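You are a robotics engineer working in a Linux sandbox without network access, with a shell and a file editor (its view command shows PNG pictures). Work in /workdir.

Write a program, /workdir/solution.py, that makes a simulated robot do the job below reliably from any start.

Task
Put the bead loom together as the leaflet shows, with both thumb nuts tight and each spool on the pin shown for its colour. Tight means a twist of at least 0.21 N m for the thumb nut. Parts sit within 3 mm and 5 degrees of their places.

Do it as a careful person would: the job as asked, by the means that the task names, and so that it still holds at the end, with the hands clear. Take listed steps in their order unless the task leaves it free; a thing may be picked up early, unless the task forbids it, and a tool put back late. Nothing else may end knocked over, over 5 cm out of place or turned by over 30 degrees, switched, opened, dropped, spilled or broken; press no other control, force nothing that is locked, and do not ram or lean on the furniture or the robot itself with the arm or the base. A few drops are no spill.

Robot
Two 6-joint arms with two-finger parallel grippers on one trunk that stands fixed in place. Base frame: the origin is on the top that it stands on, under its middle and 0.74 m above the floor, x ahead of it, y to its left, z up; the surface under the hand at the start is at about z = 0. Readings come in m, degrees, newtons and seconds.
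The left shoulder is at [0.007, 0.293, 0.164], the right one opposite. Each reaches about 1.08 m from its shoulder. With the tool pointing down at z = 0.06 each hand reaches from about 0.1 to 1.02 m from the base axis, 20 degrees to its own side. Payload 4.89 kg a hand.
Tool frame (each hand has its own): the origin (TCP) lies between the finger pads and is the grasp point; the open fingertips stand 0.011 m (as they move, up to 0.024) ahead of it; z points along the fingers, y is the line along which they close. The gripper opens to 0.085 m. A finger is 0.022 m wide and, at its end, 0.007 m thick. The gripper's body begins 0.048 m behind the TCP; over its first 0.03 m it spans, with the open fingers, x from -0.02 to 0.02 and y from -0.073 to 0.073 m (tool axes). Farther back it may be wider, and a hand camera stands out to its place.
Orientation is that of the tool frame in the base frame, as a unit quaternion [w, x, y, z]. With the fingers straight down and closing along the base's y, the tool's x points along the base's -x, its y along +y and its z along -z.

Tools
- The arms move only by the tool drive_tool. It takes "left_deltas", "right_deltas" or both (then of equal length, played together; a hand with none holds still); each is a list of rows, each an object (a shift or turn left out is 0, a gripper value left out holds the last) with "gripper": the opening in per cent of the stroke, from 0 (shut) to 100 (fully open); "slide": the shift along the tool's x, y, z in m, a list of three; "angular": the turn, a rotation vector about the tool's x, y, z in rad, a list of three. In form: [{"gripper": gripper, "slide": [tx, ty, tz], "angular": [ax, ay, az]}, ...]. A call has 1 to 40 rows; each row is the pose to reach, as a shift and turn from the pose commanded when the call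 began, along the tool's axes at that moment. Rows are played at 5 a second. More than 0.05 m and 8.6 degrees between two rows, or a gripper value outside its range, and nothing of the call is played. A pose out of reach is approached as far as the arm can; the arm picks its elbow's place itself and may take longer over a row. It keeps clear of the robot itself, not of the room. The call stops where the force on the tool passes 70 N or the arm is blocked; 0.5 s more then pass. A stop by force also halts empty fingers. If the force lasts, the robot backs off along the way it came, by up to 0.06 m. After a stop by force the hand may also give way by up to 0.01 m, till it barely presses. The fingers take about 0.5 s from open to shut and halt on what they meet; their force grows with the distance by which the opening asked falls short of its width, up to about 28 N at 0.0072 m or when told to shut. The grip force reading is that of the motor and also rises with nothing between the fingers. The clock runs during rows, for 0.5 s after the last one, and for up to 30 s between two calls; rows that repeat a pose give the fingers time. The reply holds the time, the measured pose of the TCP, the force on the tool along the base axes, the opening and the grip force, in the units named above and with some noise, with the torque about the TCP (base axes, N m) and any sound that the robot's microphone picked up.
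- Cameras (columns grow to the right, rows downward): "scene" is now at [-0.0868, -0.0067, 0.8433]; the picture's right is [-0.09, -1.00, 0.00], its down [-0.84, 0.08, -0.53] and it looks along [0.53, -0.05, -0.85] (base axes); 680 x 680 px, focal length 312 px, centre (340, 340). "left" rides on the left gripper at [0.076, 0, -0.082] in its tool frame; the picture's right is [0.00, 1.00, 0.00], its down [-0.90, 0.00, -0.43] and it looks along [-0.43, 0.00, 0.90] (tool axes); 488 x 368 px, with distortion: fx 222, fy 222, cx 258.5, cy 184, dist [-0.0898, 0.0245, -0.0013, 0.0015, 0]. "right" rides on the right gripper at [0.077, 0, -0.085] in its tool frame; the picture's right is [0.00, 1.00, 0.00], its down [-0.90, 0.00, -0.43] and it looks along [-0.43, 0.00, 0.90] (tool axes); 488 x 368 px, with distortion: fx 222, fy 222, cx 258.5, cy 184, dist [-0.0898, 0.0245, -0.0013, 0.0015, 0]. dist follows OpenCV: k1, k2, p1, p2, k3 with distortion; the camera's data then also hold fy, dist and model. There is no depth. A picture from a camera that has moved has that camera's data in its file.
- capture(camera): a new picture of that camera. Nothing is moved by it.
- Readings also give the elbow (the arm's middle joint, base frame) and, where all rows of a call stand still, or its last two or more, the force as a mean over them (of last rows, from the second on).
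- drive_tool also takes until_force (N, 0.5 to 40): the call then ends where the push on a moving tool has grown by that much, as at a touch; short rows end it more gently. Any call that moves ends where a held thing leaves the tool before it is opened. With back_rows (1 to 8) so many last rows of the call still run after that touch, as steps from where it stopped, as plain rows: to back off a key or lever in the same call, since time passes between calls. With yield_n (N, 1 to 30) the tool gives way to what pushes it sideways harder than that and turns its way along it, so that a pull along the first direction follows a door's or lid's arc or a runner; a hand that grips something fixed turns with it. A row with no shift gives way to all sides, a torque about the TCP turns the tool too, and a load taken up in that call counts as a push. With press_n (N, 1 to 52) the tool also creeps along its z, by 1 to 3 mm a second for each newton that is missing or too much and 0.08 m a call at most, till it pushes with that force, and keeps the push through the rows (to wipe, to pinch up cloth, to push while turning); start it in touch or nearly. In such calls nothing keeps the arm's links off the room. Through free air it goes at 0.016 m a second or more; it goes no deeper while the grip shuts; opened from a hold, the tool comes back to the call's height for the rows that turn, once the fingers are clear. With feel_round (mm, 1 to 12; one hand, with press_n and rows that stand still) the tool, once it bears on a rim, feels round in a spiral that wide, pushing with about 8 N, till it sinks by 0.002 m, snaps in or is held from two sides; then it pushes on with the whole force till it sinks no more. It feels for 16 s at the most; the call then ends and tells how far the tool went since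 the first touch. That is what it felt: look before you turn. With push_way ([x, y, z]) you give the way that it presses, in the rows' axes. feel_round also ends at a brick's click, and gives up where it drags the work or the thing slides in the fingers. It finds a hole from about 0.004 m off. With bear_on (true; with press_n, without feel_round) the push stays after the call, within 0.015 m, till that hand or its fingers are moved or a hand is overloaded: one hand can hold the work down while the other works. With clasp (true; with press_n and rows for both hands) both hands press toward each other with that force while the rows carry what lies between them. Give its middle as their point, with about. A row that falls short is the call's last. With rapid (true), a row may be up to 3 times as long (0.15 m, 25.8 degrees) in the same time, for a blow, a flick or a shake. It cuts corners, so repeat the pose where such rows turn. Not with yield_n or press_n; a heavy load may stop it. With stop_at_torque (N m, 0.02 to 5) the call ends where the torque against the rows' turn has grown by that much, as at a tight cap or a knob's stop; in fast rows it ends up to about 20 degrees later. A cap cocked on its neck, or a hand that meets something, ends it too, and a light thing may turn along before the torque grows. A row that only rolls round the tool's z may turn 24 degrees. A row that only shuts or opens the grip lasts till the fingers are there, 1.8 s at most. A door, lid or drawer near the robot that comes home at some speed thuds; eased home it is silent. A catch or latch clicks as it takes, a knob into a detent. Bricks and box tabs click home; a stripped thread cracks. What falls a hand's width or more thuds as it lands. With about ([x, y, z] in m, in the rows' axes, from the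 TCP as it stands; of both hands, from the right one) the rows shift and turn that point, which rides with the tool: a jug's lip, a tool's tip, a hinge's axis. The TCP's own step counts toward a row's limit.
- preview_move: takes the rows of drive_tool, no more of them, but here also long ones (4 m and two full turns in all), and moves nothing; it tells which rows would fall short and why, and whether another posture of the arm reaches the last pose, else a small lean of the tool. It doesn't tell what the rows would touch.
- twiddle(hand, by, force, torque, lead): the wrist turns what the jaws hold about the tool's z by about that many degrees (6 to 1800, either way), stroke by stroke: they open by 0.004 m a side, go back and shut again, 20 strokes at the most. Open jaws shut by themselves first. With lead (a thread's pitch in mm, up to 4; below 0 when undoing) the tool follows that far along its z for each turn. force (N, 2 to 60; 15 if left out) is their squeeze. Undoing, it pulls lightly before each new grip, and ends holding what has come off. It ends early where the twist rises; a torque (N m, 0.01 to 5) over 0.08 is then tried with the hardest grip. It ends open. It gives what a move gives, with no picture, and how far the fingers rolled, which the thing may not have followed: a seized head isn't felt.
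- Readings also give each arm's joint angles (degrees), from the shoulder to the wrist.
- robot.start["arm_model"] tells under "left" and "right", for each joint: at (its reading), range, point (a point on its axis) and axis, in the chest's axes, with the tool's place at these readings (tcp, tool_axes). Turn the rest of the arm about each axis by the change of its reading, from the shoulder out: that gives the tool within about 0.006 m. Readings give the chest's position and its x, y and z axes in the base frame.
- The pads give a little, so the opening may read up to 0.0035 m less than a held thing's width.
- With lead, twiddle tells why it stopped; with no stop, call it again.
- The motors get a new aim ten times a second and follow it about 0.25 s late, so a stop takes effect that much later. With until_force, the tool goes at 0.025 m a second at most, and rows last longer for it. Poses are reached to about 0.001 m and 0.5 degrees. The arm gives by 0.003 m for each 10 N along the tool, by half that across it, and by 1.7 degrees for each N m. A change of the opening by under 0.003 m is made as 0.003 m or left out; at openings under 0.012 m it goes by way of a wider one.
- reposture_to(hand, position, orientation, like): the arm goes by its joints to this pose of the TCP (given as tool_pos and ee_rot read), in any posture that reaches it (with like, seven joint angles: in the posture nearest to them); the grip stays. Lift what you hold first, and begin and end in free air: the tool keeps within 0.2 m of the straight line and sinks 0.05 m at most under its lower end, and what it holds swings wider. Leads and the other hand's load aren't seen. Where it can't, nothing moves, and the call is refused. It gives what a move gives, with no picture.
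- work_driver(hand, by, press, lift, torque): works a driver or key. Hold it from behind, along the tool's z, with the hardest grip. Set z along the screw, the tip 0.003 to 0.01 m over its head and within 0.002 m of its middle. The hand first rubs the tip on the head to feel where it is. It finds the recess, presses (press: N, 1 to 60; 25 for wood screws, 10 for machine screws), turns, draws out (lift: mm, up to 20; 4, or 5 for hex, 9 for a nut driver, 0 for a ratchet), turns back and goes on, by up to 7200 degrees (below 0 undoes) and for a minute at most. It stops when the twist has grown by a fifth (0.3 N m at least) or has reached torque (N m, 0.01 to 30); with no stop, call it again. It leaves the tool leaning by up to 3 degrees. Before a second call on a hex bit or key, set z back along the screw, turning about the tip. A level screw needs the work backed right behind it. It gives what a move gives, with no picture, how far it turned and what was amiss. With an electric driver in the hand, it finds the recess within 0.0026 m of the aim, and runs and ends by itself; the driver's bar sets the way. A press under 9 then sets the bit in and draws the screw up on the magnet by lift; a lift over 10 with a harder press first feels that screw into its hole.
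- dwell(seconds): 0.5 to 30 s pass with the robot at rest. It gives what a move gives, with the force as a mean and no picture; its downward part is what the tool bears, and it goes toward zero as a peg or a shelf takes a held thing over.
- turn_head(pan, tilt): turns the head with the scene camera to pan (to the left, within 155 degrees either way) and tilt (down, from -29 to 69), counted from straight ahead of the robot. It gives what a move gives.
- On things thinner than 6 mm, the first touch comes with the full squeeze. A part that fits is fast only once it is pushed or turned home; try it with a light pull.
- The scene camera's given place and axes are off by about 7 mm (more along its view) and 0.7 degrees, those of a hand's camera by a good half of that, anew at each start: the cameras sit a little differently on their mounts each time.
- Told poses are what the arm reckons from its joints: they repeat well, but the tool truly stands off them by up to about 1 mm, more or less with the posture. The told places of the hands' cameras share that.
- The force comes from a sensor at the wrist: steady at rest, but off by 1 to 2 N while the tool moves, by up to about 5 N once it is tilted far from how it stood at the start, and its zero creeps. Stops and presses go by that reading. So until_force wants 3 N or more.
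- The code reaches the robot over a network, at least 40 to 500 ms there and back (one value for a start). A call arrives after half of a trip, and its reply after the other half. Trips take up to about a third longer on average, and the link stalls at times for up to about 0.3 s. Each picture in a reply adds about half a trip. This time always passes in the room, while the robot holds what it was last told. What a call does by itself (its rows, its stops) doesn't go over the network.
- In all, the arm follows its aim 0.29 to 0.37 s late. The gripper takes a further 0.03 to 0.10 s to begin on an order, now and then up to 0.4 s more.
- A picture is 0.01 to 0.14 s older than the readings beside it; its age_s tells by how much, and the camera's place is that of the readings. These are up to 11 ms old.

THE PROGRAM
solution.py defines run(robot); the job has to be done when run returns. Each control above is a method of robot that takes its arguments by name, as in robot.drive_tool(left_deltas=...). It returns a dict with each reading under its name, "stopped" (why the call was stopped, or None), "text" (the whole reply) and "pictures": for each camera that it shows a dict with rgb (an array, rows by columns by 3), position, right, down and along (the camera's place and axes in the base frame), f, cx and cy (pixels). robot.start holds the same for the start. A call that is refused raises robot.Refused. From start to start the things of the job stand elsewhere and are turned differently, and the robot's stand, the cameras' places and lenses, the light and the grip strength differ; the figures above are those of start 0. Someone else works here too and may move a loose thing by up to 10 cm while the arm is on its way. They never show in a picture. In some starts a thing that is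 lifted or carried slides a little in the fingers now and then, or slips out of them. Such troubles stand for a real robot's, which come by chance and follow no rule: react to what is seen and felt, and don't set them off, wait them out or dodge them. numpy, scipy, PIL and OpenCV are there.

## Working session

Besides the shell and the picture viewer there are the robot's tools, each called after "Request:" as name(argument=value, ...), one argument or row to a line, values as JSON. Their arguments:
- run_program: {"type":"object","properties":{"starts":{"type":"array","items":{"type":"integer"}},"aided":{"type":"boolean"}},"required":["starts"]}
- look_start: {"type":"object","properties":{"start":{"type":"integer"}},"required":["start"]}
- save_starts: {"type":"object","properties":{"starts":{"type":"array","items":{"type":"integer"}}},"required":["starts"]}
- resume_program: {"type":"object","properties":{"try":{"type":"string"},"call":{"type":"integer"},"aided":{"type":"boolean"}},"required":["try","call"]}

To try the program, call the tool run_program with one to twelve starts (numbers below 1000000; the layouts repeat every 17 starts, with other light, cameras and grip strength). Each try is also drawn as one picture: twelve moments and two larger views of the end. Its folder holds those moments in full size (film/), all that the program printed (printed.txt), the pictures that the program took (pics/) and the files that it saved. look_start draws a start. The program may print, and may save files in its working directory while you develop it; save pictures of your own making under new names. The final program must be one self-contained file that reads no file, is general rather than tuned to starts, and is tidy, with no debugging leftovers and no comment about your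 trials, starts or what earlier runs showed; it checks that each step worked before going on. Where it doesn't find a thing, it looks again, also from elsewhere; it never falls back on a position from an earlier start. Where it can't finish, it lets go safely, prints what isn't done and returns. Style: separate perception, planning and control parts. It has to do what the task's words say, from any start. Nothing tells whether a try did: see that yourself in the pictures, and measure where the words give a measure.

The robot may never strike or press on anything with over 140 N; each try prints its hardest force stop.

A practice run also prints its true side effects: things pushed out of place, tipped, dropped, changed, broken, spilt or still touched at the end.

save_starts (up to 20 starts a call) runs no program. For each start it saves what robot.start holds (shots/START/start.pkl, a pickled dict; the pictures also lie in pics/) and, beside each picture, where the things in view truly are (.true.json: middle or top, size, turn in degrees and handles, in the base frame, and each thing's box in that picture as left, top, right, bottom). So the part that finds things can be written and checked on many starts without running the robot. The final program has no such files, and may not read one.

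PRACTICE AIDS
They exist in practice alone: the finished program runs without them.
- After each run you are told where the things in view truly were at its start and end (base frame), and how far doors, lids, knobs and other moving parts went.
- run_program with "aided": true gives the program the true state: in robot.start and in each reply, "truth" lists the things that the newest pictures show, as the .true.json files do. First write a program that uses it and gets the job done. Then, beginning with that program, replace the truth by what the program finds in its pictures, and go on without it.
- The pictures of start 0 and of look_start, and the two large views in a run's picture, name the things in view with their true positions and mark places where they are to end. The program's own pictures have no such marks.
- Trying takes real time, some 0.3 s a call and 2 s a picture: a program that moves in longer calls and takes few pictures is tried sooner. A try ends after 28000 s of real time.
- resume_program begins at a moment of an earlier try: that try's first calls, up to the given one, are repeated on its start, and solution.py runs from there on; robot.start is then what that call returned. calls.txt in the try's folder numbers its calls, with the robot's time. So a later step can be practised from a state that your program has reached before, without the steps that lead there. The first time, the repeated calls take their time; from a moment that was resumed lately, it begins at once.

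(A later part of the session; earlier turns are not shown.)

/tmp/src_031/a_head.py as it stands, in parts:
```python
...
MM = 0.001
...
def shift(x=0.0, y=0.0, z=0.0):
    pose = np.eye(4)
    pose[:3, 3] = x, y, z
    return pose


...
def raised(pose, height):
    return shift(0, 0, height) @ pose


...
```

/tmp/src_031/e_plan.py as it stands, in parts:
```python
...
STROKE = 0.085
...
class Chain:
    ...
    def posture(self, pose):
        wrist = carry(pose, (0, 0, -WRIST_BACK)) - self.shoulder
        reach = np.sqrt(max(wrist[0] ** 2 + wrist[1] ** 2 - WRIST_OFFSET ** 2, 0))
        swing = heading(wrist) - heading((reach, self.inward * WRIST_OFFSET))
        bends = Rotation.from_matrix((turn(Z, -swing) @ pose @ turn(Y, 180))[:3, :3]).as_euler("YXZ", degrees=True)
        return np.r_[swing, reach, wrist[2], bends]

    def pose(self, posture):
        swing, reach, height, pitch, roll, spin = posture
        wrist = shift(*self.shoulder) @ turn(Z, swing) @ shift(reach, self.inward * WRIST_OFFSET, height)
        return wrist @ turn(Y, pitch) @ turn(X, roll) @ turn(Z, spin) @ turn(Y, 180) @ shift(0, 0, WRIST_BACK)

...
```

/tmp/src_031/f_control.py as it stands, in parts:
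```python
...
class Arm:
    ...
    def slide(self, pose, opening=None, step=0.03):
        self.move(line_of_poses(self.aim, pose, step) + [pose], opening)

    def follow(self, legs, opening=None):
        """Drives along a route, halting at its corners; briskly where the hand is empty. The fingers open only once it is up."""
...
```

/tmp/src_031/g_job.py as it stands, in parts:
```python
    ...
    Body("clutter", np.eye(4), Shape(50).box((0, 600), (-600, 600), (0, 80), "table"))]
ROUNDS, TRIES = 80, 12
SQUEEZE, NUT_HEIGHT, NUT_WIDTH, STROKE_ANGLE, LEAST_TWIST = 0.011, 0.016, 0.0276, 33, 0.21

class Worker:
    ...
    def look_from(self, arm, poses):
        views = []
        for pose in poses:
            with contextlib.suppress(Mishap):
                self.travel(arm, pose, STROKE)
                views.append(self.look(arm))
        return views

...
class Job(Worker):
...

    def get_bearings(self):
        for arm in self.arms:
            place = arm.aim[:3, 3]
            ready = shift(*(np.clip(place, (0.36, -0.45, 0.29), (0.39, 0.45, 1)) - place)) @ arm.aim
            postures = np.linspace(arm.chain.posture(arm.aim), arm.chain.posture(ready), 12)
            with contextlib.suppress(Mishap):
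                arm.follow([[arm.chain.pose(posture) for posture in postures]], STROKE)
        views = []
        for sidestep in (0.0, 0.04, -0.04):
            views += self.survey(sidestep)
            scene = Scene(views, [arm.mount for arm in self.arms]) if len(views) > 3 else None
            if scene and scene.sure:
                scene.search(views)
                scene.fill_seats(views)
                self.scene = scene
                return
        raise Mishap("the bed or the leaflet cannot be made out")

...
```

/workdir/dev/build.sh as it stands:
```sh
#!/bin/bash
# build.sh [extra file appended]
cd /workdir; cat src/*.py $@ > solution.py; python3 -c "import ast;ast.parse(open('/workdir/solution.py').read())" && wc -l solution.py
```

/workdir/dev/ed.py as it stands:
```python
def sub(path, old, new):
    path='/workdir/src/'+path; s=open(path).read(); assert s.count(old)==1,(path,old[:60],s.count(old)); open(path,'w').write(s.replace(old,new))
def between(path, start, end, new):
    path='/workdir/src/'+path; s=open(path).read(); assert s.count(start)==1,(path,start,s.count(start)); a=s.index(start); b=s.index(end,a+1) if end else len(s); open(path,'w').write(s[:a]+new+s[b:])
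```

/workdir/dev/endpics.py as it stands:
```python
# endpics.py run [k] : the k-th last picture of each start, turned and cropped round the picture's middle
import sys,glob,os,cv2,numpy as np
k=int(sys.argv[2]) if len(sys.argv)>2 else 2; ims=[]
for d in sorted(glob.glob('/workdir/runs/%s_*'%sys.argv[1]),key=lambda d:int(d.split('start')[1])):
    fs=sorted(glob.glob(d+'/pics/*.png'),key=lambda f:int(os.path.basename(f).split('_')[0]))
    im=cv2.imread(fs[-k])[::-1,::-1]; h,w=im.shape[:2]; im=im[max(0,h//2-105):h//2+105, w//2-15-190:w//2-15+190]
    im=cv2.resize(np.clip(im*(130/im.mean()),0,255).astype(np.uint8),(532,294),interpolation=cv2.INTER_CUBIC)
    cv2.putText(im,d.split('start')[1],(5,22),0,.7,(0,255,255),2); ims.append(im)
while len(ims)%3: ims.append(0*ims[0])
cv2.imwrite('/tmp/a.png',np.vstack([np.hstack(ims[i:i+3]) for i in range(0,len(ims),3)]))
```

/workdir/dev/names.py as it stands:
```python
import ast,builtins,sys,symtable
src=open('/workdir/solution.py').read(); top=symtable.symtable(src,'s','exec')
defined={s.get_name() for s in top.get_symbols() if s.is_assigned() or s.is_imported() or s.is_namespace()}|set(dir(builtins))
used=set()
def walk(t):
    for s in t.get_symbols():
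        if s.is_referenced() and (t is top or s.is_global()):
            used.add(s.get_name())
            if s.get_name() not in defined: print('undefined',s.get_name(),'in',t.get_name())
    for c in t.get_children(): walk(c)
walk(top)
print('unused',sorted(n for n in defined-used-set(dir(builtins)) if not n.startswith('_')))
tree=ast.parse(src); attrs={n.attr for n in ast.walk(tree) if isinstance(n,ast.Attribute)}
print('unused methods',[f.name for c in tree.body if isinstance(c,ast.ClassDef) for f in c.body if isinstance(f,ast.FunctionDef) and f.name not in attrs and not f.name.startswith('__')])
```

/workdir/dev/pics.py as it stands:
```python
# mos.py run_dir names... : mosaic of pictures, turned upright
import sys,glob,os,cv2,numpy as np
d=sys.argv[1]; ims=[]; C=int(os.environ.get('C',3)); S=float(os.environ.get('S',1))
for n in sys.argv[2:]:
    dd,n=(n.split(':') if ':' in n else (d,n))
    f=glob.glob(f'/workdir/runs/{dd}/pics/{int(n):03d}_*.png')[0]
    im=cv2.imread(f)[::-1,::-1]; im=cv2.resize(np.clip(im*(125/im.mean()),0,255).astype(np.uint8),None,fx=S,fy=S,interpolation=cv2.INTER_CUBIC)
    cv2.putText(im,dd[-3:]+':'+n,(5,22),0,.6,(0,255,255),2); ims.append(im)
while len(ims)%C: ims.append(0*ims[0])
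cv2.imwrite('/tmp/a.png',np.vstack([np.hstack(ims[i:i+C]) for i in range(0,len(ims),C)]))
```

```bash
cd /workdir; python3 - <<'E'
exec(open('/workdir/dev/ed.py').read())
f='g_job.py'
between(f,'    def get_bearings(self):','        views = []\n        for sidestep in (0.0, 0.04, -0.04)','''    def draw_back(self, arm):
        """Raises the hand above the leaflet's top edge, behind which it may hang, and only then brings it nearer."""
        if arm.aim[2, 3] < OVER_LEAFLET - MM:
            arm.slide(raised(arm.aim, OVER_LEAFLET - arm.aim[2, 3]))
        place = arm.aim[:3, 3]
        ready = shift(*(np.clip(place, (0.36, -0.45, 0), (0.39, 0.45, 1)) - place)) @ arm.aim
        postures = np.linspace(arm.chain.posture(arm.aim), arm.chain.posture(ready), 12)
        arm.follow([[arm.chain.pose(posture) for posture in postures]], STROKE)

    def get_bearings(self):
        for arm in self.arms:
            with contextlib.suppress(Mishap):
                self.draw_back(arm)
''')
sub(f,'ROUNDS, TRIES = 80, 12\n','OVER_LEAFLET, ROUNDS, TRIES = 0.31, 80, 12\n')
E
sed -n '/^class Chain/,/    def links/p' src/e_plan.py; sed -n '/    def slide/,/    def follow/p' src/f_control.py; ls runs/031_start144/pics | grep png | tail -6; C=3 S=1.1 python3 dev/pics.py 031_start144 $(ls runs/031_start144/pics | grep png | tail -6 | cut -d_ -f1)
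```

```text
class Chain:
    """The kinematics of one arm. A posture is the swing, reach and height of the wrist, and its three bends."""

    def __init__(self, shoulder):
        self.shoulder, self.inward = shoulder, -np.sign(shoulder[1])

    def posture(self, pose):
        wrist = carry(pose, (0, 0, -WRIST_BACK)) - self.shoulder
        reach = np.sqrt(max(wrist[0] ** 2 + wrist[1] ** 2 - WRIST_OFFSET ** 2, 0))
        swing = heading(wrist) - heading((reach, self.inward * WRIST_OFFSET))
        bends = Rotation.from_matrix((turn(Z, -swing) @ pose @ turn(Y, 180))[:3, :3]).as_euler("YXZ", degrees=True)
        return np.r_[swing, reach, wrist[2], bends]

    def pose(self, posture):
        swing, reach, height, pitch, roll, spin = posture
        wrist = shift(*self.shoulder) @ turn(Z, swing) @ shift(reach, self.inward * WRIST_OFFSET, height)
        return wrist @ turn(Y, pitch) @ turn(X, roll) @ turn(Z, spin) @ turn(Y, 180) @ shift(0, 0, WRIST_BACK)

    def links(self, pose):
    def slide(self, pose, opening=None, step=0.03):
        self.move(line_of_poses(self.aim, pose, step) + [pose], opening)

    def follow(self, legs, opening=None):
508_right.png
515_right.png
519_right.png
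522_right.png
525_right.png
528_right.png
```

View /tmp/a.png

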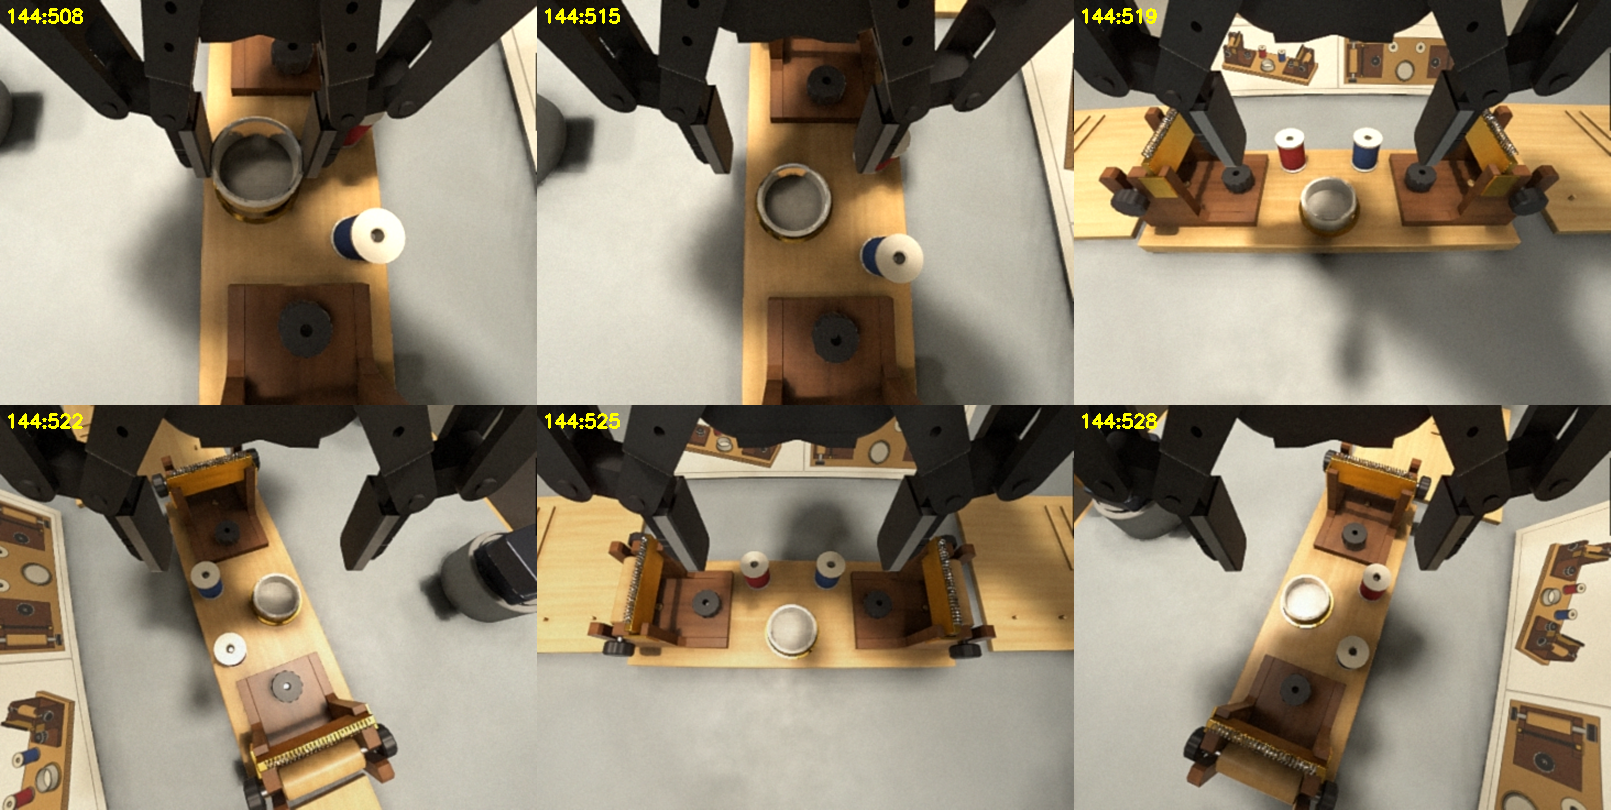

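```bash
cd /workdir; dev/build.sh; python3 dev/names.py; rm -rf /tmp/src_032; cp -r src /tmp/src_032
```

```text
2293 solution.py
unused ['run']
unused methods []
```

Request:
run_program(
  starts=[145,150,151,152,153,154,155,156,157,158,159,160],
)

```text
start 145: the program ran to its end; ended at 914 s after 464 calls; force stops 0; side effects: none; picture: runs/033_start145/film.png
truly, at the start (base frame, m): loom bed middle [0.27, 0.053, 0.024], turned -84.0 degrees; end frame middle [0.335, 0.322, 0.044], turned 0.0 degrees; warp roller middle [0.335, 0.414, 0.021], turned -90.0 degrees; spring comb middle [0.335, 0.48, 0.025], turned -90.0 degrees; end frame middle [0.371, -0.215, 0.044], turned -172.0 degrees; warp roller middle [0.331, -0.289, 0.021], turned -87.0 degrees; spring comb middle [0.335, -0.355, 0.025], turned -87.0 degrees; thread spool middle [0.381, -0.072, 0.018], turned 48.0 degrees; bead dish middle [0.227, -0.333, 0.019], turned -87.0 degrees; thumb nut middle [0.228, 0.331, 0.017], turned -103.0 degrees; thumb nut middle [0.225, -0.195, 0.017], turned -61.0 degrees; leaflet middle [0.52, 0.065, 0.133], turned -90.0 degrees; parts board middle [0.289, -0.268, 0.009], turned -87.0 degrees; parts board middle [0.295, 0.39, 0.009], turned -90.0 degrees
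truly, at the end (base frame, m): loom bed middle [0.279, 0.053, 0.024], turned -87.0 degrees; end frame middle [0.273, 0.168, 0.053], turned 93.0 degrees; warp roller middle [0.272, 0.199, 0.068], turned -87.0 degrees; spring comb middle [0.273, 0.174, 0.088], turned 93.0 degrees; thread spool middle [0.317, 0.017, 0.036], turned 46.0 degrees; end frame middle [0.286, -0.061, 0.053], turned -87.0 degrees; warp roller middle [0.288, -0.093, 0.068], turned -87.0 degrees; spring comb middle [0.286, -0.068, 0.088], turned -87.0 degrees; thread spool middle [0.313, 0.093, 0.036], turned 143.0 degrees; bead dish middle [0.255, 0.052, 0.028], turned -62.0 degrees; thumb nut middle [0.274, 0.138, 0.036], turned -159.0 degrees; thumb nut middle [0.283, -0.031, 0.036], turned 150.0 degrees; parts board middle [0.295, 0.39, 0.009], turned -90.0 degrees; parts board middle [0.291, -0.27, 0.009], turned -87.0 degrees; leaflet middle [0.52, 0.065, 0.133], turned -90.0 degrees
The left thumb nut is tight at 0.42 N m.
The right thumb nut is tight at 0.36 N m.
Trying again: the blue spool is not where it was.
The loom is put together.

start 150: the program ran to its end; ended at 945 s after 466 calls; force stops 0; side effects: none; picture: runs/033_start150/film.png
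truly, at the start (base frame, m): loom bed middle [0.254, -0.082, 0.024], turned -93.0 degrees; end frame middle [0.335, 0.172, 0.044], turned 0.0 degrees; warp roller middle [0.335, 0.264, 0.021], turned -90.0 degrees; spring comb middle [0.335, 0.33, 0.025], turned -90.0 degrees; thread spool middle [0.194, 0.217, 0.027], turned -17.0 degrees; end frame middle [0.327, -0.347, 0.044], turned -4.0 degrees; warp roller middle [0.32, -0.439, 0.021], turned -94.0 degrees; spring comb middle [0.314, -0.505, 0.025], turned -94.0 degrees; thread spool middle [0.239, -0.368, 0.027], turned 51.0 degrees; bead dish middle [0.211, -0.469, 0.019], turned -94.0 degrees; thumb nut middle [0.218, 0.266, 0.017], turned 32.0 degrees; thumb nut middle [0.205, -0.299, 0.017], turned 164.0 degrees; leaflet middle [0.523, -0.085, 0.133], turned -88.0 degrees; parts board middle [0.281, -0.412, 0.009], turned -94.0 degrees; parts board middle [0.295, 0.24, 0.009], turned -90.0 degrees
truly, at the end (base frame, m): loom bed middle [0.257, -0.08, 0.024], turned -94.0 degrees; end frame middle [0.265, 0.035, 0.053], turned 86.0 degrees; warp roller middle [0.268, 0.066, 0.068], turned -94.0 degrees; spring comb middle [0.265, 0.042, 0.088], turned -94.0 degrees; thread spool middle [0.29, -0.121, 0.036], turned -126.0 degrees; end frame middle [0.249, -0.194, 0.053], turned -94.0 degrees; warp roller middle [0.247, -0.226, 0.068], turned -94.0 degrees; spring comb middle [0.248, -0.201, 0.088], turned -94.0 degrees; thread spool middle [0.295, -0.044, 0.036], turned -132.0 degrees; bead dish middle [0.233, -0.078, 0.028], turned 38.0 degrees; thumb nut middle [0.263, 0.005, 0.036], turned -93.0 degrees; thumb nut middle [0.251, -0.165, 0.036], turned 145.0 degrees; parts board middle [0.281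, -0.412, 0.009], turned -94.0 degrees; parts board middle [0.295, 0.24, 0.009], turned -90.0 degrees; leaflet middle [0.523, -0.085, 0.133], turned -88.0 degrees; club t-shirt middle [0.242, 0.689, 0.04], its own corners (two of the hem, then the upper outer ends) [[0.23, 0.725, 0.006], [0.216, 0.701, 0.006], [0.26, 0.617, 0.005], [0.176, 0.792, 0.005]], the middle of its top edge [0.269, 0.746, 0.008], 19% lying open
The left thumb nut is tight at 0.37 N m.
The right thumb nut is tight at 0.35 N m.
Trying again: there is no room to grip the dish that way.
The loom is put together.

start 151: the program ran to its end; ended at 939 s after 468 calls; force stops 0; side effects: none; picture: runs/033_start151/film.png
truly, at the start (base frame, m): loom bed middle [0.24, -0.103, 0.024], turned -130.0 degrees; end frame middle [0.335, 0.172, 0.044], turned 0.0 degrees; warp roller middle [0.335, 0.264, 0.021], turned -90.0 degrees; spring comb middle [0.335, 0.33, 0.025], turned -90.0 degrees; thread spool middle [0.247, 0.086, 0.013], turned -6.0 degrees; end frame middle [0.335, -0.342, 0.044], turned 0.0 degrees; warp roller middle [0.335, -0.434, 0.021], turned -90.0 degrees; spring comb middle [0.335, -0.5, 0.025], turned -90.0 degrees; thread spool middle [0.242, -0.387, 0.027], turned -23.0 degrees; bead dish middle [0.229, -0.472, 0.019], turned -90.0 degrees; thumb nut middle [0.227, 0.282, 0.017], turned 75.0 degrees; thumb nut middle [0.202, -0.319, 0.017], turned 58.0 degrees; leaflet middle [0.526, -0.1, 0.133], turned -89.0 degrees; parts board middle [0.295, -0.41, 0.009], turned -90.0 degrees; parts board middle [0.295, 0.24, 0.009], turned -90.0 degrees
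truly, at the end (base frame, m): loom bed middle [0.237, -0.108, 0.024], turned -132.0 degrees; end frame middle [0.315, -0.024, 0.053], turned 48.0 degrees; warp roller middle [0.336, -0.001, 0.068], turned -132.0 degrees; spring comb middle [0.319, -0.019, 0.088], turned -132.0 degrees; thread spool middle [0.238, -0.161, 0.036], turned 126.0 degrees; end frame middle [0.16, -0.193, 0.053], turned -132.0 degrees; warp roller middle [0.139, -0.217, 0.068], turned -132.0 degrees; spring comb middle [0.156, -0.198, 0.088], turned -132.0 degrees; thread spool middle [0.29, -0.104, 0.036], turned 99.0 degrees; bead dish middle [0.219, -0.092, 0.028], turned 90.0 degrees; thumb nut middle [0.295, -0.045, 0.036], turned 19.0 degrees; thumb nut middle [0.18, -0.171, 0.036], turned 154.0 degrees; parts board middle [0.295, -0.412, 0.009], turned -90.0 degrees; parts board middle [0.295, 0.239, 0.009], turned -90.0 degrees; leaflet middle [0.526, -0.1, 0.133], turned -89.0 degrees; club t-shirt middle [0.242, 0.689, 0.04], its own corners (two of the hem, then the upper outer ends) [[0.23, 0.725, 0.006], [0.216, 0.701, 0.006], [0.26, 0.617, 0.005], [0.176, 0.792, 0.005]], the middle of its top edge [0.269, 0.746, 0.008], 19% lying open
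The left thumb nut is tight at 0.41 N m.
The right thumb nut is tight at 0.39 N m.
The loom is put together.

start 152: the program ran to its end; ended at 914 s after 478 calls; force stops 0; side effects: none; picture: runs/033_start152/film.png
truly, at the start (base frame, m): loom bed middle [0.235, 0.021, 0.024], turned -84.0 degrees; end frame middle [0.335, 0.272, 0.044], turned 0.0 degrees; warp roller middle [0.335, 0.364, 0.021], turned -90.0 degrees; spring comb middle [0.335, 0.43, 0.025], turned -90.0 degrees; thread spool middle [0.372, 0.146, 0.018], turned 57.0 degrees; end frame middle [0.335, -0.242, 0.044], turned 0.0 degrees; warp roller middle [0.335, -0.334, 0.021], turned -90.0 degrees; spring comb middle [0.335, -0.4, 0.025], turned -90.0 degrees; thread spool middle [0.24, -0.288, 0.027], turned -135.0 degrees; bead dish middle [0.229, -0.372, 0.019], turned -90.0 degrees; thumb nut middle [0.239, 0.313, 0.017], turned 1.0 degrees; thumb nut middle [0.23, -0.205, 0.017], turned -53.0 degrees; leaflet middle [0.525, 0.015, 0.133], turned -90.0 degrees; parts board middle [0.295, -0.31, 0.009], turned -90.0 degrees
truly, at the end (base frame, m): loom bed middle [0.24, 0.023, 0.024], turned -85.0 degrees; end frame middle [0.232, 0.137, 0.053], turned 95.0 degrees; warp roller middle [0.23, 0.168, 0.068], turned 95.0 degrees; spring comb middle [0.231, 0.143, 0.088], turned -85.0 degrees; thread spool middle [0.279, -0.012, 0.036], turned -29.0 degrees; end frame middle [0.25, -0.091, 0.053], turned -86.0 degrees; warp roller middle [0.253, -0.123, 0.068], turned -86.0 degrees; spring comb middle [0.251, -0.098, 0.088], turned -86.0 degrees; thread spool middle [0.274, 0.063, 0.036], turned 96.0 degrees; bead dish middle [0.217, 0.021, 0.028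], turned 108.0 degrees; thumb nut middle [0.234, 0.108, 0.036], turned -125.0 degrees; thumb nut middle [0.247, -0.062, 0.036], turned 138.0 degrees; parts board middle [0.295, 0.34, 0.009], turned -90.0 degrees; parts board middle [0.295, -0.31, 0.009], turned -90.0 degrees; leaflet middle [0.525, 0.015, 0.133], turned -90.0 degrees
Trying again: the frame is not where it was.
The left thumb nut is tight at 0.34 N m.
The right thumb nut is tight at 0.36 N m.
The loom is put together.

start 153: the program ran to its end; ended at 1013 s after 523 calls; force stops 0; side effects: none; picture: runs/033_start153/film.png
truly, at the start (base frame, m): loom bed middle [0.289, -0.037, 0.024], turned -97.0 degrees; end frame middle [0.349, 0.228, 0.044], turned 87.0 degrees; warp roller middle [0.214, 0.333, 0.02], turned 92.0 degrees; spring comb middle [0.335, 0.38, 0.025], turned -90.0 degrees; thread spool middle [0.224, 0.284, 0.027], turned -96.0 degrees; end frame middle [0.335, -0.292, 0.044], turned 0.0 degrees; warp roller middle [0.335, -0.384, 0.021], turned -90.0 degrees; spring comb middle [0.335, -0.45, 0.025], turned -90.0 degrees; thread spool middle [0.223, -0.335, 0.027], turned -90.0 degrees; bead dish middle [0.213, -0.393, 0.019], turned -166.0 degrees; thumb nut middle [0.223, 0.205, 0.017], turned 90.0 degrees; thumb nut middle [0.255, -0.29, 0.017], turned 90.0 degrees; leaflet middle [0.52, -0.035, 0.133], turned -90.0 degrees; parts board middle [0.295, -0.36, 0.009], turned -90.0 degrees; parts board middle [0.295, 0.29, 0.009], turned -90.0 degrees
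truly, at the end (base frame, m): loom bed middle [0.291, -0.039, 0.024], turned -97.0 degrees; end frame middle [0.306, 0.074, 0.053], turned 82.0 degrees; warp roller middle [0.309, 0.106, 0.068], turned -98.0 degrees; spring comb middle [0.307, 0.081, 0.088], turned -98.0 degrees; thread spool middle [0.323, -0.081, 0.036], turned -162.0 degrees; end frame middle [0.278, -0.154, 0.053], turned -97.0 degrees; warp roller middle [0.274, -0.186, 0.068], turned -97.0 degrees; spring comb middle [0.276, -0.161, 0.088], turned 83.0 degrees; thread spool middle [0.332, -0.006, 0.036], turned 82.0 degrees; bead dish middle [0.267, -0.037, 0.028], turned -59.0 degrees; thumb nut middle [0.302, 0.045, 0.036], turned 142.0 degrees; thumb nut middle [0.281, -0.124, 0.036], turned 97.0 degrees; parts board middle [0.295, -0.361, 0.009], turned -90.0 degrees; parts board middle [0.295, 0.29, 0.009], turned -90.0 degrees; leaflet middle [0.52, -0.035, 0.133], turned -90.0 degrees
The left thumb nut is tight at 0.40 N m.
The right thumb nut is tight at 0.46 N m.
Trying again: the right arm was stopped: stopped in row 4 (right hand): the held thing left the tool; the commanded pose is now the measured one.
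Trying again: the right arm was stopped: stopped in row 5 (right hand): the held thing left the tool; the commanded pose is now the measured one.
The loom is put together.

start 154: the program ran to its end; ended at 841 s after 455 calls; force stops 0; side effects: none; picture: runs/033_start154/film.png
truly, at the start (base frame, m): loom bed middle [0.222, -0.025, 0.024], turned -82.0 degrees; end frame middle [0.335, 0.222, 0.044], turned 0.0 degrees; warp roller middle [0.335, 0.314, 0.021], turned -90.0 degrees; spring comb middle [0.335, 0.38, 0.025], turned -90.0 degrees; thread spool middle [0.243, 0.338, 0.027], turned -112.0 degrees; end frame middle [0.335, -0.292, 0.044], turned 0.0 degrees; warp roller middle [0.335, -0.384, 0.021], turned -90.0 degrees; spring comb middle [0.335, -0.45, 0.025], turned -90.0 degrees; thread spool middle [0.25, -0.321, 0.027], turned -50.0 degrees; bead dish middle [0.229, -0.422, 0.019], turned -90.0 degrees; thumb nut middle [0.251, 0.201, 0.017], turned 166.0 degrees; thumb nut middle [0.202, -0.264, 0.017], turned 121.0 degrees; leaflet middle [0.525, -0.035, 0.133], turned -90.0 degrees; parts board middle [0.295, -0.36, 0.009], turned -90.0 degrees; parts board middle [0.295, 0.29, 0.009], turned -90.0 degrees
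truly, at the end (base frame, m): loom bed middle [0.226, -0.023, 0.024], turned -84.0 degrees; end frame middle [0.213, 0.091, 0.053], turned 96.0 degrees; warp roller middle [0.21, 0.123, 0.068], turned 97.0 degrees; spring comb middle [0.212, 0.098, 0.088], turned -84.0 degrees; thread spool middle [0.266, -0.056, 0.036], turned -165.0 degrees; end frame middle [0.239, -0.137, 0.053], turned -84.0 degrees; warp roller middle [0.242, -0.169, 0.068], turned -84.0 degrees; spring comb middle [0.24, -0.143, 0.088], turned -84.0 degrees; thread spool middle [0.257, 0.019, 0.036], turned -148.0 degrees; bead dish middle [0.202, -0.026, 0.028], turned 172.0 degrees; thumb nut middle [0.216, 0.061, 0.036], turned -143.0 degrees; thumb nut middle [0.235, -0.108, 0.036], turned 141.0 degrees; parts board middle [0.295, -0.36, 0.009], turned -90.0 degrees; parts board middle [0.295, 0.29, 0.009], turned -90.0 degrees; leaflet middle [0.525, -0.035, 0.133], turned -90.0 degrees
The left thumb nut is tight at 0.38 N m.
The right thumb nut is tight at 0.33 N m.
The loom is put together.

start 155: the program ran to its end; ended at 923 s after 506 calls; force stops 0; side effects: none; picture: runs/033_start155/film.png
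truly, at the start (base frame, m): loom bed middle [0.27, 0.009, 0.024], turned -110.0 degrees; end frame middle [0.385, 0.272, 0.044], turned 0.0 degrees; warp roller middle [0.385, 0.364, 0.021], turned -90.0 degrees; spring comb middle [0.385, 0.43, 0.025], turned -90.0 degrees; thread spool middle [0.264, 0.275, 0.027], turned -75.0 degrees; end frame middle [0.385, -0.242, 0.044], turned 0.0 degrees; warp roller middle [0.385, -0.334, 0.021], turned -90.0 degrees; spring comb middle [0.385, -0.4, 0.025], turned -90.0 degrees; thread spool middle [0.261, -0.311, 0.027], turned 119.0 degrees; bead dish middle [0.279, -0.372, 0.019], turned -90.0 degrees; thumb nut middle [0.279, 0.38, 0.017], turned 75.0 degrees; thumb nut middle [0.298, -0.213, 0.017], turned 21.0 degrees; leaflet middle [0.577, 0.008, 0.133], turned -89.0 degrees; parts board middle [0.345, 0.34, 0.009], turned -90.0 degrees; parts board middle [0.345, -0.31, 0.009], turned -90.0 degrees
truly, at the end (base frame, m): loom bed middle [0.269, 0.011, 0.024], turned -113.0 degrees; end frame middle [0.314, 0.116, 0.053], turned 67.0 degrees; warp roller middle [0.326, 0.146, 0.068], turned -113.0 degrees; spring comb middle [0.317, 0.123, 0.088], turned -113.0 degrees; thread spool middle [0.287, -0.038, 0.036], turned 176.0 degrees; end frame middle [0.224, -0.095, 0.053], turned -113.0 degrees; warp roller middle [0.21, -0.124, 0.068], turned 67.0 degrees; spring comb middle [0.221, -0.101, 0.088], turned -113.0 degrees; thread spool middle [0.316, 0.031, 0.036], turned -25.0 degrees; bead dish middle [0.246, 0.02, 0.028], turned 98.0 degrees; thumb nut middle [0.302, 0.089, 0.036], turned -15.0 degrees; thumb nut middle [0.235, -0.067, 0.036], turned -40.0 degrees; parts board middle [0.345, 0.34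, 0.009], turned -90.0 degrees; parts board middle [0.345, -0.31, 0.009], turned -90.0 degrees
The left thumb nut is tight at 0.44 N m.
The right thumb nut is tight at 0.56 N m.
Trying again: the left arm was stopped: stopped in row 9 (left hand): the held thing left the tool; the commanded pose is now the measured one.
The loom is put together.

start 156: the program ran to its end; ended at 839 s after 441 calls; force stops 0; side effects: none; picture: runs/033_start156/film.png
truly, at the start (base frame, m): loom bed middle [0.281, 0.016, 0.024], turned -53.0 degrees; end frame middle [0.406, 0.291, 0.044], turned -99.0 degrees; warp roller middle [0.242, 0.389, 0.02], turned -60.0 degrees; spring comb middle [0.385, 0.43, 0.025], turned -90.0 degrees; thread spool middle [0.243, 0.317, 0.027], turned -55.0 degrees; end frame middle [0.378, -0.26, 0.044], turned -3.0 degrees; warp roller middle [0.373, -0.351, 0.021], turned -93.0 degrees; spring comb middle [0.369, -0.417, 0.025], turned -93.0 degrees; thread spool middle [0.263, -0.296, 0.027], turned -93.0 degrees; bead dish middle [0.265, -0.383, 0.019], turned -93.0 degrees; thumb nut middle [0.309, 0.228, 0.017], turned 32.0 degrees; thumb nut middle [0.267, -0.236, 0.017], turned 87.0 degrees; leaflet middle [0.575, -0.024, 0.133], turned -91.0 degrees; parts board middle [0.334, -0.325, 0.009], turned -93.0 degrees
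truly, at the end (base frame, m): loom bed middle [0.283, 0.01, 0.024], turned -57.0 degrees; end frame middle [0.219, 0.106, 0.053], turned 123.0 degrees; warp roller middle [0.202, 0.133, 0.068], turned -56.0 degrees; spring comb middle [0.216, 0.112, 0.088], turned -57.0 degrees; thread spool middle [0.335, -0.002, 0.036], turned 172.0 degrees; end frame middle [0.346, -0.086, 0.053], turned -57.0 degrees; warp roller middle [0.363, -0.113, 0.068], turned -57.0 degrees; spring comb middle [0.35, -0.092, 0.088], turned -57.0 degrees; thread spool middle [0.292, 0.061, 0.036], turned -150.0 degrees; bead dish middle [0.262, -0.003, 0.028], turned -39.0 degrees; thumb nut middle [0.236, 0.081, 0.036], turned -148.0 degrees; thumb nut middle [0.33, -0.061, 0.036], turned -3.0 degrees; parts board middle [0.345, 0.34, 0.009], turned -90.0 degrees; parts board middle [0.334, -0.326, 0.009], turned -93.0 degrees
The left thumb nut is tight at 0.41 N m.
The right thumb nut is tight at 0.37 N m.
The loom is put together.

start 157: the program ran to its end; ended at 1045 s after 526 calls; force stops 0; side effects: none; picture: runs/033_start157/film.png
truly, at the start (base frame, m): loom bed middle [0.171, 0.065, 0.024], turned 104.0 degrees; end frame middle [0.286, 0.322, 0.044], turned 0.0 degrees; warp roller middle [0.286, 0.414, 0.021], turned -90.0 degrees; spring comb middle [0.286, 0.48, 0.025], turned -90.0 degrees; end frame middle [0.285, -0.192, 0.044], turned 0.0 degrees; warp roller middle [0.285, -0.284, 0.021], turned -90.0 degrees; spring comb middle [0.285, -0.35, 0.025], turned -90.0 degrees; thread spool middle [0.16, -0.225, 0.027], turned -72.0 degrees; bead dish middle [0.179, -0.322, 0.019], turned -90.0 degrees; thumb nut middle [0.312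, 0.198, 0.008], turned 123.0 degrees; thumb nut middle [0.191, -0.16, 0.017], turned -55.0 degrees; leaflet middle [0.47, 0.065, 0.133], turned -90.0 degrees; parts board middle [0.245, -0.26, 0.009], turned -90.0 degrees; parts board middle [0.246, 0.39, 0.009], turned -90.0 degrees
truly, at the end (base frame, m): loom bed middle [0.172, 0.059, 0.024], turned 104.0 degrees; end frame middle [0.143, 0.169, 0.053], turned 104.0 degrees; warp roller middle [0.135, 0.2, 0.068], turned 104.0 degrees; spring comb middle [0.141, 0.176, 0.088], turned 104.0 degrees; thread spool middle [0.128, 0.086, 0.036], turned 66.0 degrees; end frame middle [0.201, -0.053, 0.053], turned -76.0 degrees; warp roller middle [0.208, -0.085, 0.068], turned 104.0 degrees; spring comb middle [0.202, -0.06, 0.088], turned 104.0 degrees; thread spool middle [0.147, 0.012, 0.036], turned -147.0 degrees; bead dish middle [0.196, 0.064, 0.028], turned 132.0 degrees; thumb nut middle [0.151, 0.141, 0.036], turned -70.0 degrees; thumb nut middle [0.194, -0.024, 0.036], turned -72.0 degrees; parts board middle [0.246, 0.389, 0.009], turned -90.0 degrees; parts board middle [0.245, -0.26, 0.009], turned -90.0 degrees; leaflet middle [0.47, 0.065, 0.133], turned -90.0 degrees
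The right thumb nut is tight at 0.42 N m.
The left thumb nut is tight at 0.41 N m.
Trying again: the right arm was stopped: stopped in row 5 (right hand): the held thing left the tool; the commanded pose is now the measured one.
Trying again: the right arm was stopped: stopped in row 5 (right hand): the held thing left the tool; the commanded pose is now the measured one.
The loom is put together.

start 158: the program ran to its end; ended at 813 s after 450 calls; force stops 0; side effects: none; picture: runs/033_start158/film.png
truly, at the start (base frame, m): loom bed middle [0.33, -0.045, 0.024], turned -86.0 degrees; end frame middle [0.445, 0.226, 0.044], turned 56.0 degrees; warp roller middle [0.342, 0.302, 0.021], turned -12.0 degrees; spring comb middle [0.435, 0.38, 0.025], turned -90.0 degrees; thread spool middle [0.476, 0.114, 0.018], turned -26.0 degrees; end frame middle [0.435, -0.292, 0.044], turned 0.0 degrees; warp roller middle [0.435, -0.384, 0.021], turned -90.0 degrees; spring comb middle [0.435, -0.45, 0.025], turned -90.0 degrees; thread spool middle [0.347, -0.356, 0.027], turned 86.0 degrees; bead dish middle [0.329, -0.422, 0.019], turned -90.0 degrees; thumb nut middle [0.342, 0.201, 0.017], turned 135.0 degrees; thumb nut middle [0.306, -0.279, 0.017], turned 86.0 degrees; leaflet middle [0.62, -0.035, 0.133], turned -90.0 degrees; parts board middle [0.395, -0.36, 0.009], turned -90.0 degrees
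truly, at the end (base frame, m): loom bed middle [0.333, -0.048, 0.024], turned -87.0 degrees; end frame middle [0.328, 0.067, 0.053], turned 92.0 degrees; warp roller middle [0.327, 0.099, 0.068], turned -88.0 degrees; spring comb middle [0.328, 0.074, 0.088], turned -88.0 degrees; thread spool middle [0.371, -0.083, 0.036], turned -114.0 degrees; end frame middle [0.339, -0.162, 0.053], turned -88.0 degrees; warp roller middle [0.341, -0.193, 0.068], turned -88.0 degrees; spring comb middle [0.339, -0.169, 0.088], turned -88.0 degrees; thread spool middle [0.368, -0.008, 0.036], turned -45.0 degrees; bead dish middle [0.309, -0.049, 0.028], turned -123.0 degrees; thumb nut middle [0.329, 0.037, 0.036], turned -162.0 degrees; thumb nut middle [0.337, -0.132, 0.036], turned -32.0 degrees; parts board middle [0.395, -0.361, 0.009], turned -90.0 degrees; parts board middle [0.395, 0.29, 0.009], turned -90.0 degrees
The left thumb nut is tight at 0.41 N m.
The right thumb nut is tight at 0.37 N m.
The loom is put together.

start 159: the program ran to its end; ended at 1389 s after 663 calls; force stops 0; side effects: none; picture: runs/033_start159/film.png
truly, at the start (base frame, m): loom bed middle [0.268, -0.026, 0.024], turned -94.0 degrees; end frame middle [0.335, 0.222, 0.044], turned 0.0 degrees; warp roller middle [0.335, 0.314, 0.021], turned -90.0 degrees; spring comb middle [0.335, 0.38, 0.025], turned -90.0 degrees; end frame middle [0.359, -0.281, 0.044], turned -81.0 degrees; warp roller middle [0.335, -0.384, 0.021], turned -90.0 degrees; spring comb middle [0.335, -0.45, 0.025], turned -90.0 degrees; thread spool middle [0.226, -0.353, 0.027], turned -102.0 degrees; bead dish middle [0.229, -0.422, 0.019], turned -90.0 degrees; thumb nut middle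 [0.207, -0.242, 0.017], turned -127.0 degrees; leaflet middle [0.529, -0.032, 0.133], turned -89.0 degrees; parts board middle [0.295, -0.36, 0.009], turned -90.0 degrees; parts board middle [0.295, 0.29, 0.009], turned -90.0 degrees
truly, at the end (base frame, m): loom bed middle [0.27, -0.026, 0.024], turned -95.0 degrees; end frame middle [0.281, 0.088, 0.053], turned 84.0 degrees; warp roller middle [0.283, 0.12, 0.068], turned -96.0 degrees; spring comb middle [0.286, 0.346, 0.012], turned -127.0 degrees; thread spool middle [0.303, -0.068, 0.036], turned -12.0 degrees; end frame middle [0.26, -0.141, 0.053], turned -95.0 degrees; warp roller middle [0.257, -0.173, 0.068], turned -95.0 degrees; spring comb middle [0.26, -0.149, 0.088], turned 85.0 degrees; thread spool middle [0.309, 0.008, 0.036], turned 57.0 degrees; bead dish middle [0.246, -0.024, 0.028], turned 71.0 degrees; thumb nut middle [0.278, 0.058, 0.036], turned 101.0 degrees; thumb nut middle [0.263, -0.111, 0.036], turned -98.0 degrees; parts board middle [0.295, -0.36, 0.009], turned -90.0 degrees; parts board middle [0.308, 0.274, 0.009], turned -90.0 degrees; leaflet middle [0.529, -0.032, 0.133], turned -89.0 degrees
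Trying again: the frame is not where it was.
The left thumb nut is tight at 0.43 N m.
The right thumb nut is tight at 0.35 N m.
Trying again: the left arm was stopped: stopped in row 11 (left hand): the held thing left the tool; the commanded pose is now the measured one.
Trying again: the grip missed the comb.
Trying again: the grip missed the comb.
Trying again: the grip missed the comb.
Trying again: the grip missed the comb.
Trying again: the grip missed the comb.
Trying again: the fingers met something on the way to the comb.
Trying again: the fingers met something on the way to the comb.
Trying again: the grip missed the comb.
Not done: left comb

start 160: the program ran to its end; ended at 1135 s after 554 calls; force stops 0; side effects: none; picture: runs/033_start160/film.png
truly, at the start (base frame, m): loom bed middle [0.232, -0.035, 0.024], turned -87.0 degrees; end frame middle [0.285, 0.222, 0.044], turned 0.0 degrees; warp roller middle [0.285, 0.314, 0.021], turned -90.0 degrees; spring comb middle [0.285, 0.38, 0.025], turned -90.0 degrees; thread spool middle [0.18, 0.324, 0.027], turned 76.0 degrees; end frame middle [0.286, -0.292, 0.044], turned 0.0 degrees; warp roller middle [0.322, -0.425, 0.02], turned 94.0 degrees; spring comb middle [0.286, -0.45, 0.025], turned -90.0 degrees; thread spool middle [0.196, -0.359, 0.027], turned -113.0 degrees; thumb nut middle [0.15, 0.256, 0.017], turned 135.0 degrees; thumb nut middle [0.188, -0.287, 0.017], turned -178.0 degrees; leaflet middle [0.481, -0.022, 0.133], turned -90.0 degrees; parts board middle [0.246, -0.36, 0.009], turned -90.0 degrees
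truly, at the end (base frame, m): loom bed middle [0.234, -0.04, 0.024], turned -88.0 degrees; end frame middle [0.23, 0.076, 0.053], turned 92.0 degrees; warp roller middle [0.23, 0.107, 0.068], turned 92.0 degrees; spring comb middle [0.231, 0.082, 0.088], turned 92.0 degrees; thread spool middle [0.272, -0.077, 0.036], turned -88.0 degrees; end frame middle [0.238, -0.154, 0.053], turned -88.0 degrees; warp roller middle [0.24, -0.186, 0.068], turned 92.0 degrees; spring comb middle [0.238, -0.161, 0.088], turned 92.0 degrees; thread spool middle [0.269, -0.001, 0.036], turned 84.0 degrees; bead dish middle [0.21, -0.041, 0.028], turned 4.0 degrees; thumb nut middle [0.231, 0.045, 0.036], turned -10.0 degrees; thumb nut middle [0.237, -0.125, 0.036], turned 53.0 degrees; parts board middle [0.246, -0.362, 0.009], turned -90.0 degrees; parts board middle [0.245, 0.288, 0.009], turned -90.0 degrees; leaflet middle [0.481, -0.022, 0.133], turned -90.0 degrees
Trying again: the frame is not where it was.
The left thumb nut is tight at 0.33 N m.
The right thumb nut is tight at 0.29 N m.
Trying again: there is no room to grip the roller that way.
The loom is put together.
```

```bash
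cd /workdir; python3 dev/endpics.py 033; ls runs | tail -15; wc -l solution.py
```

```text
031_start147
031_start148
031_start149
033_start145
033_start150
033_start151
033_start152
033_start153
033_start154
033_start155
033_start156
033_start157
033_start158
033_start159
033_start160
2293 solution.py
```

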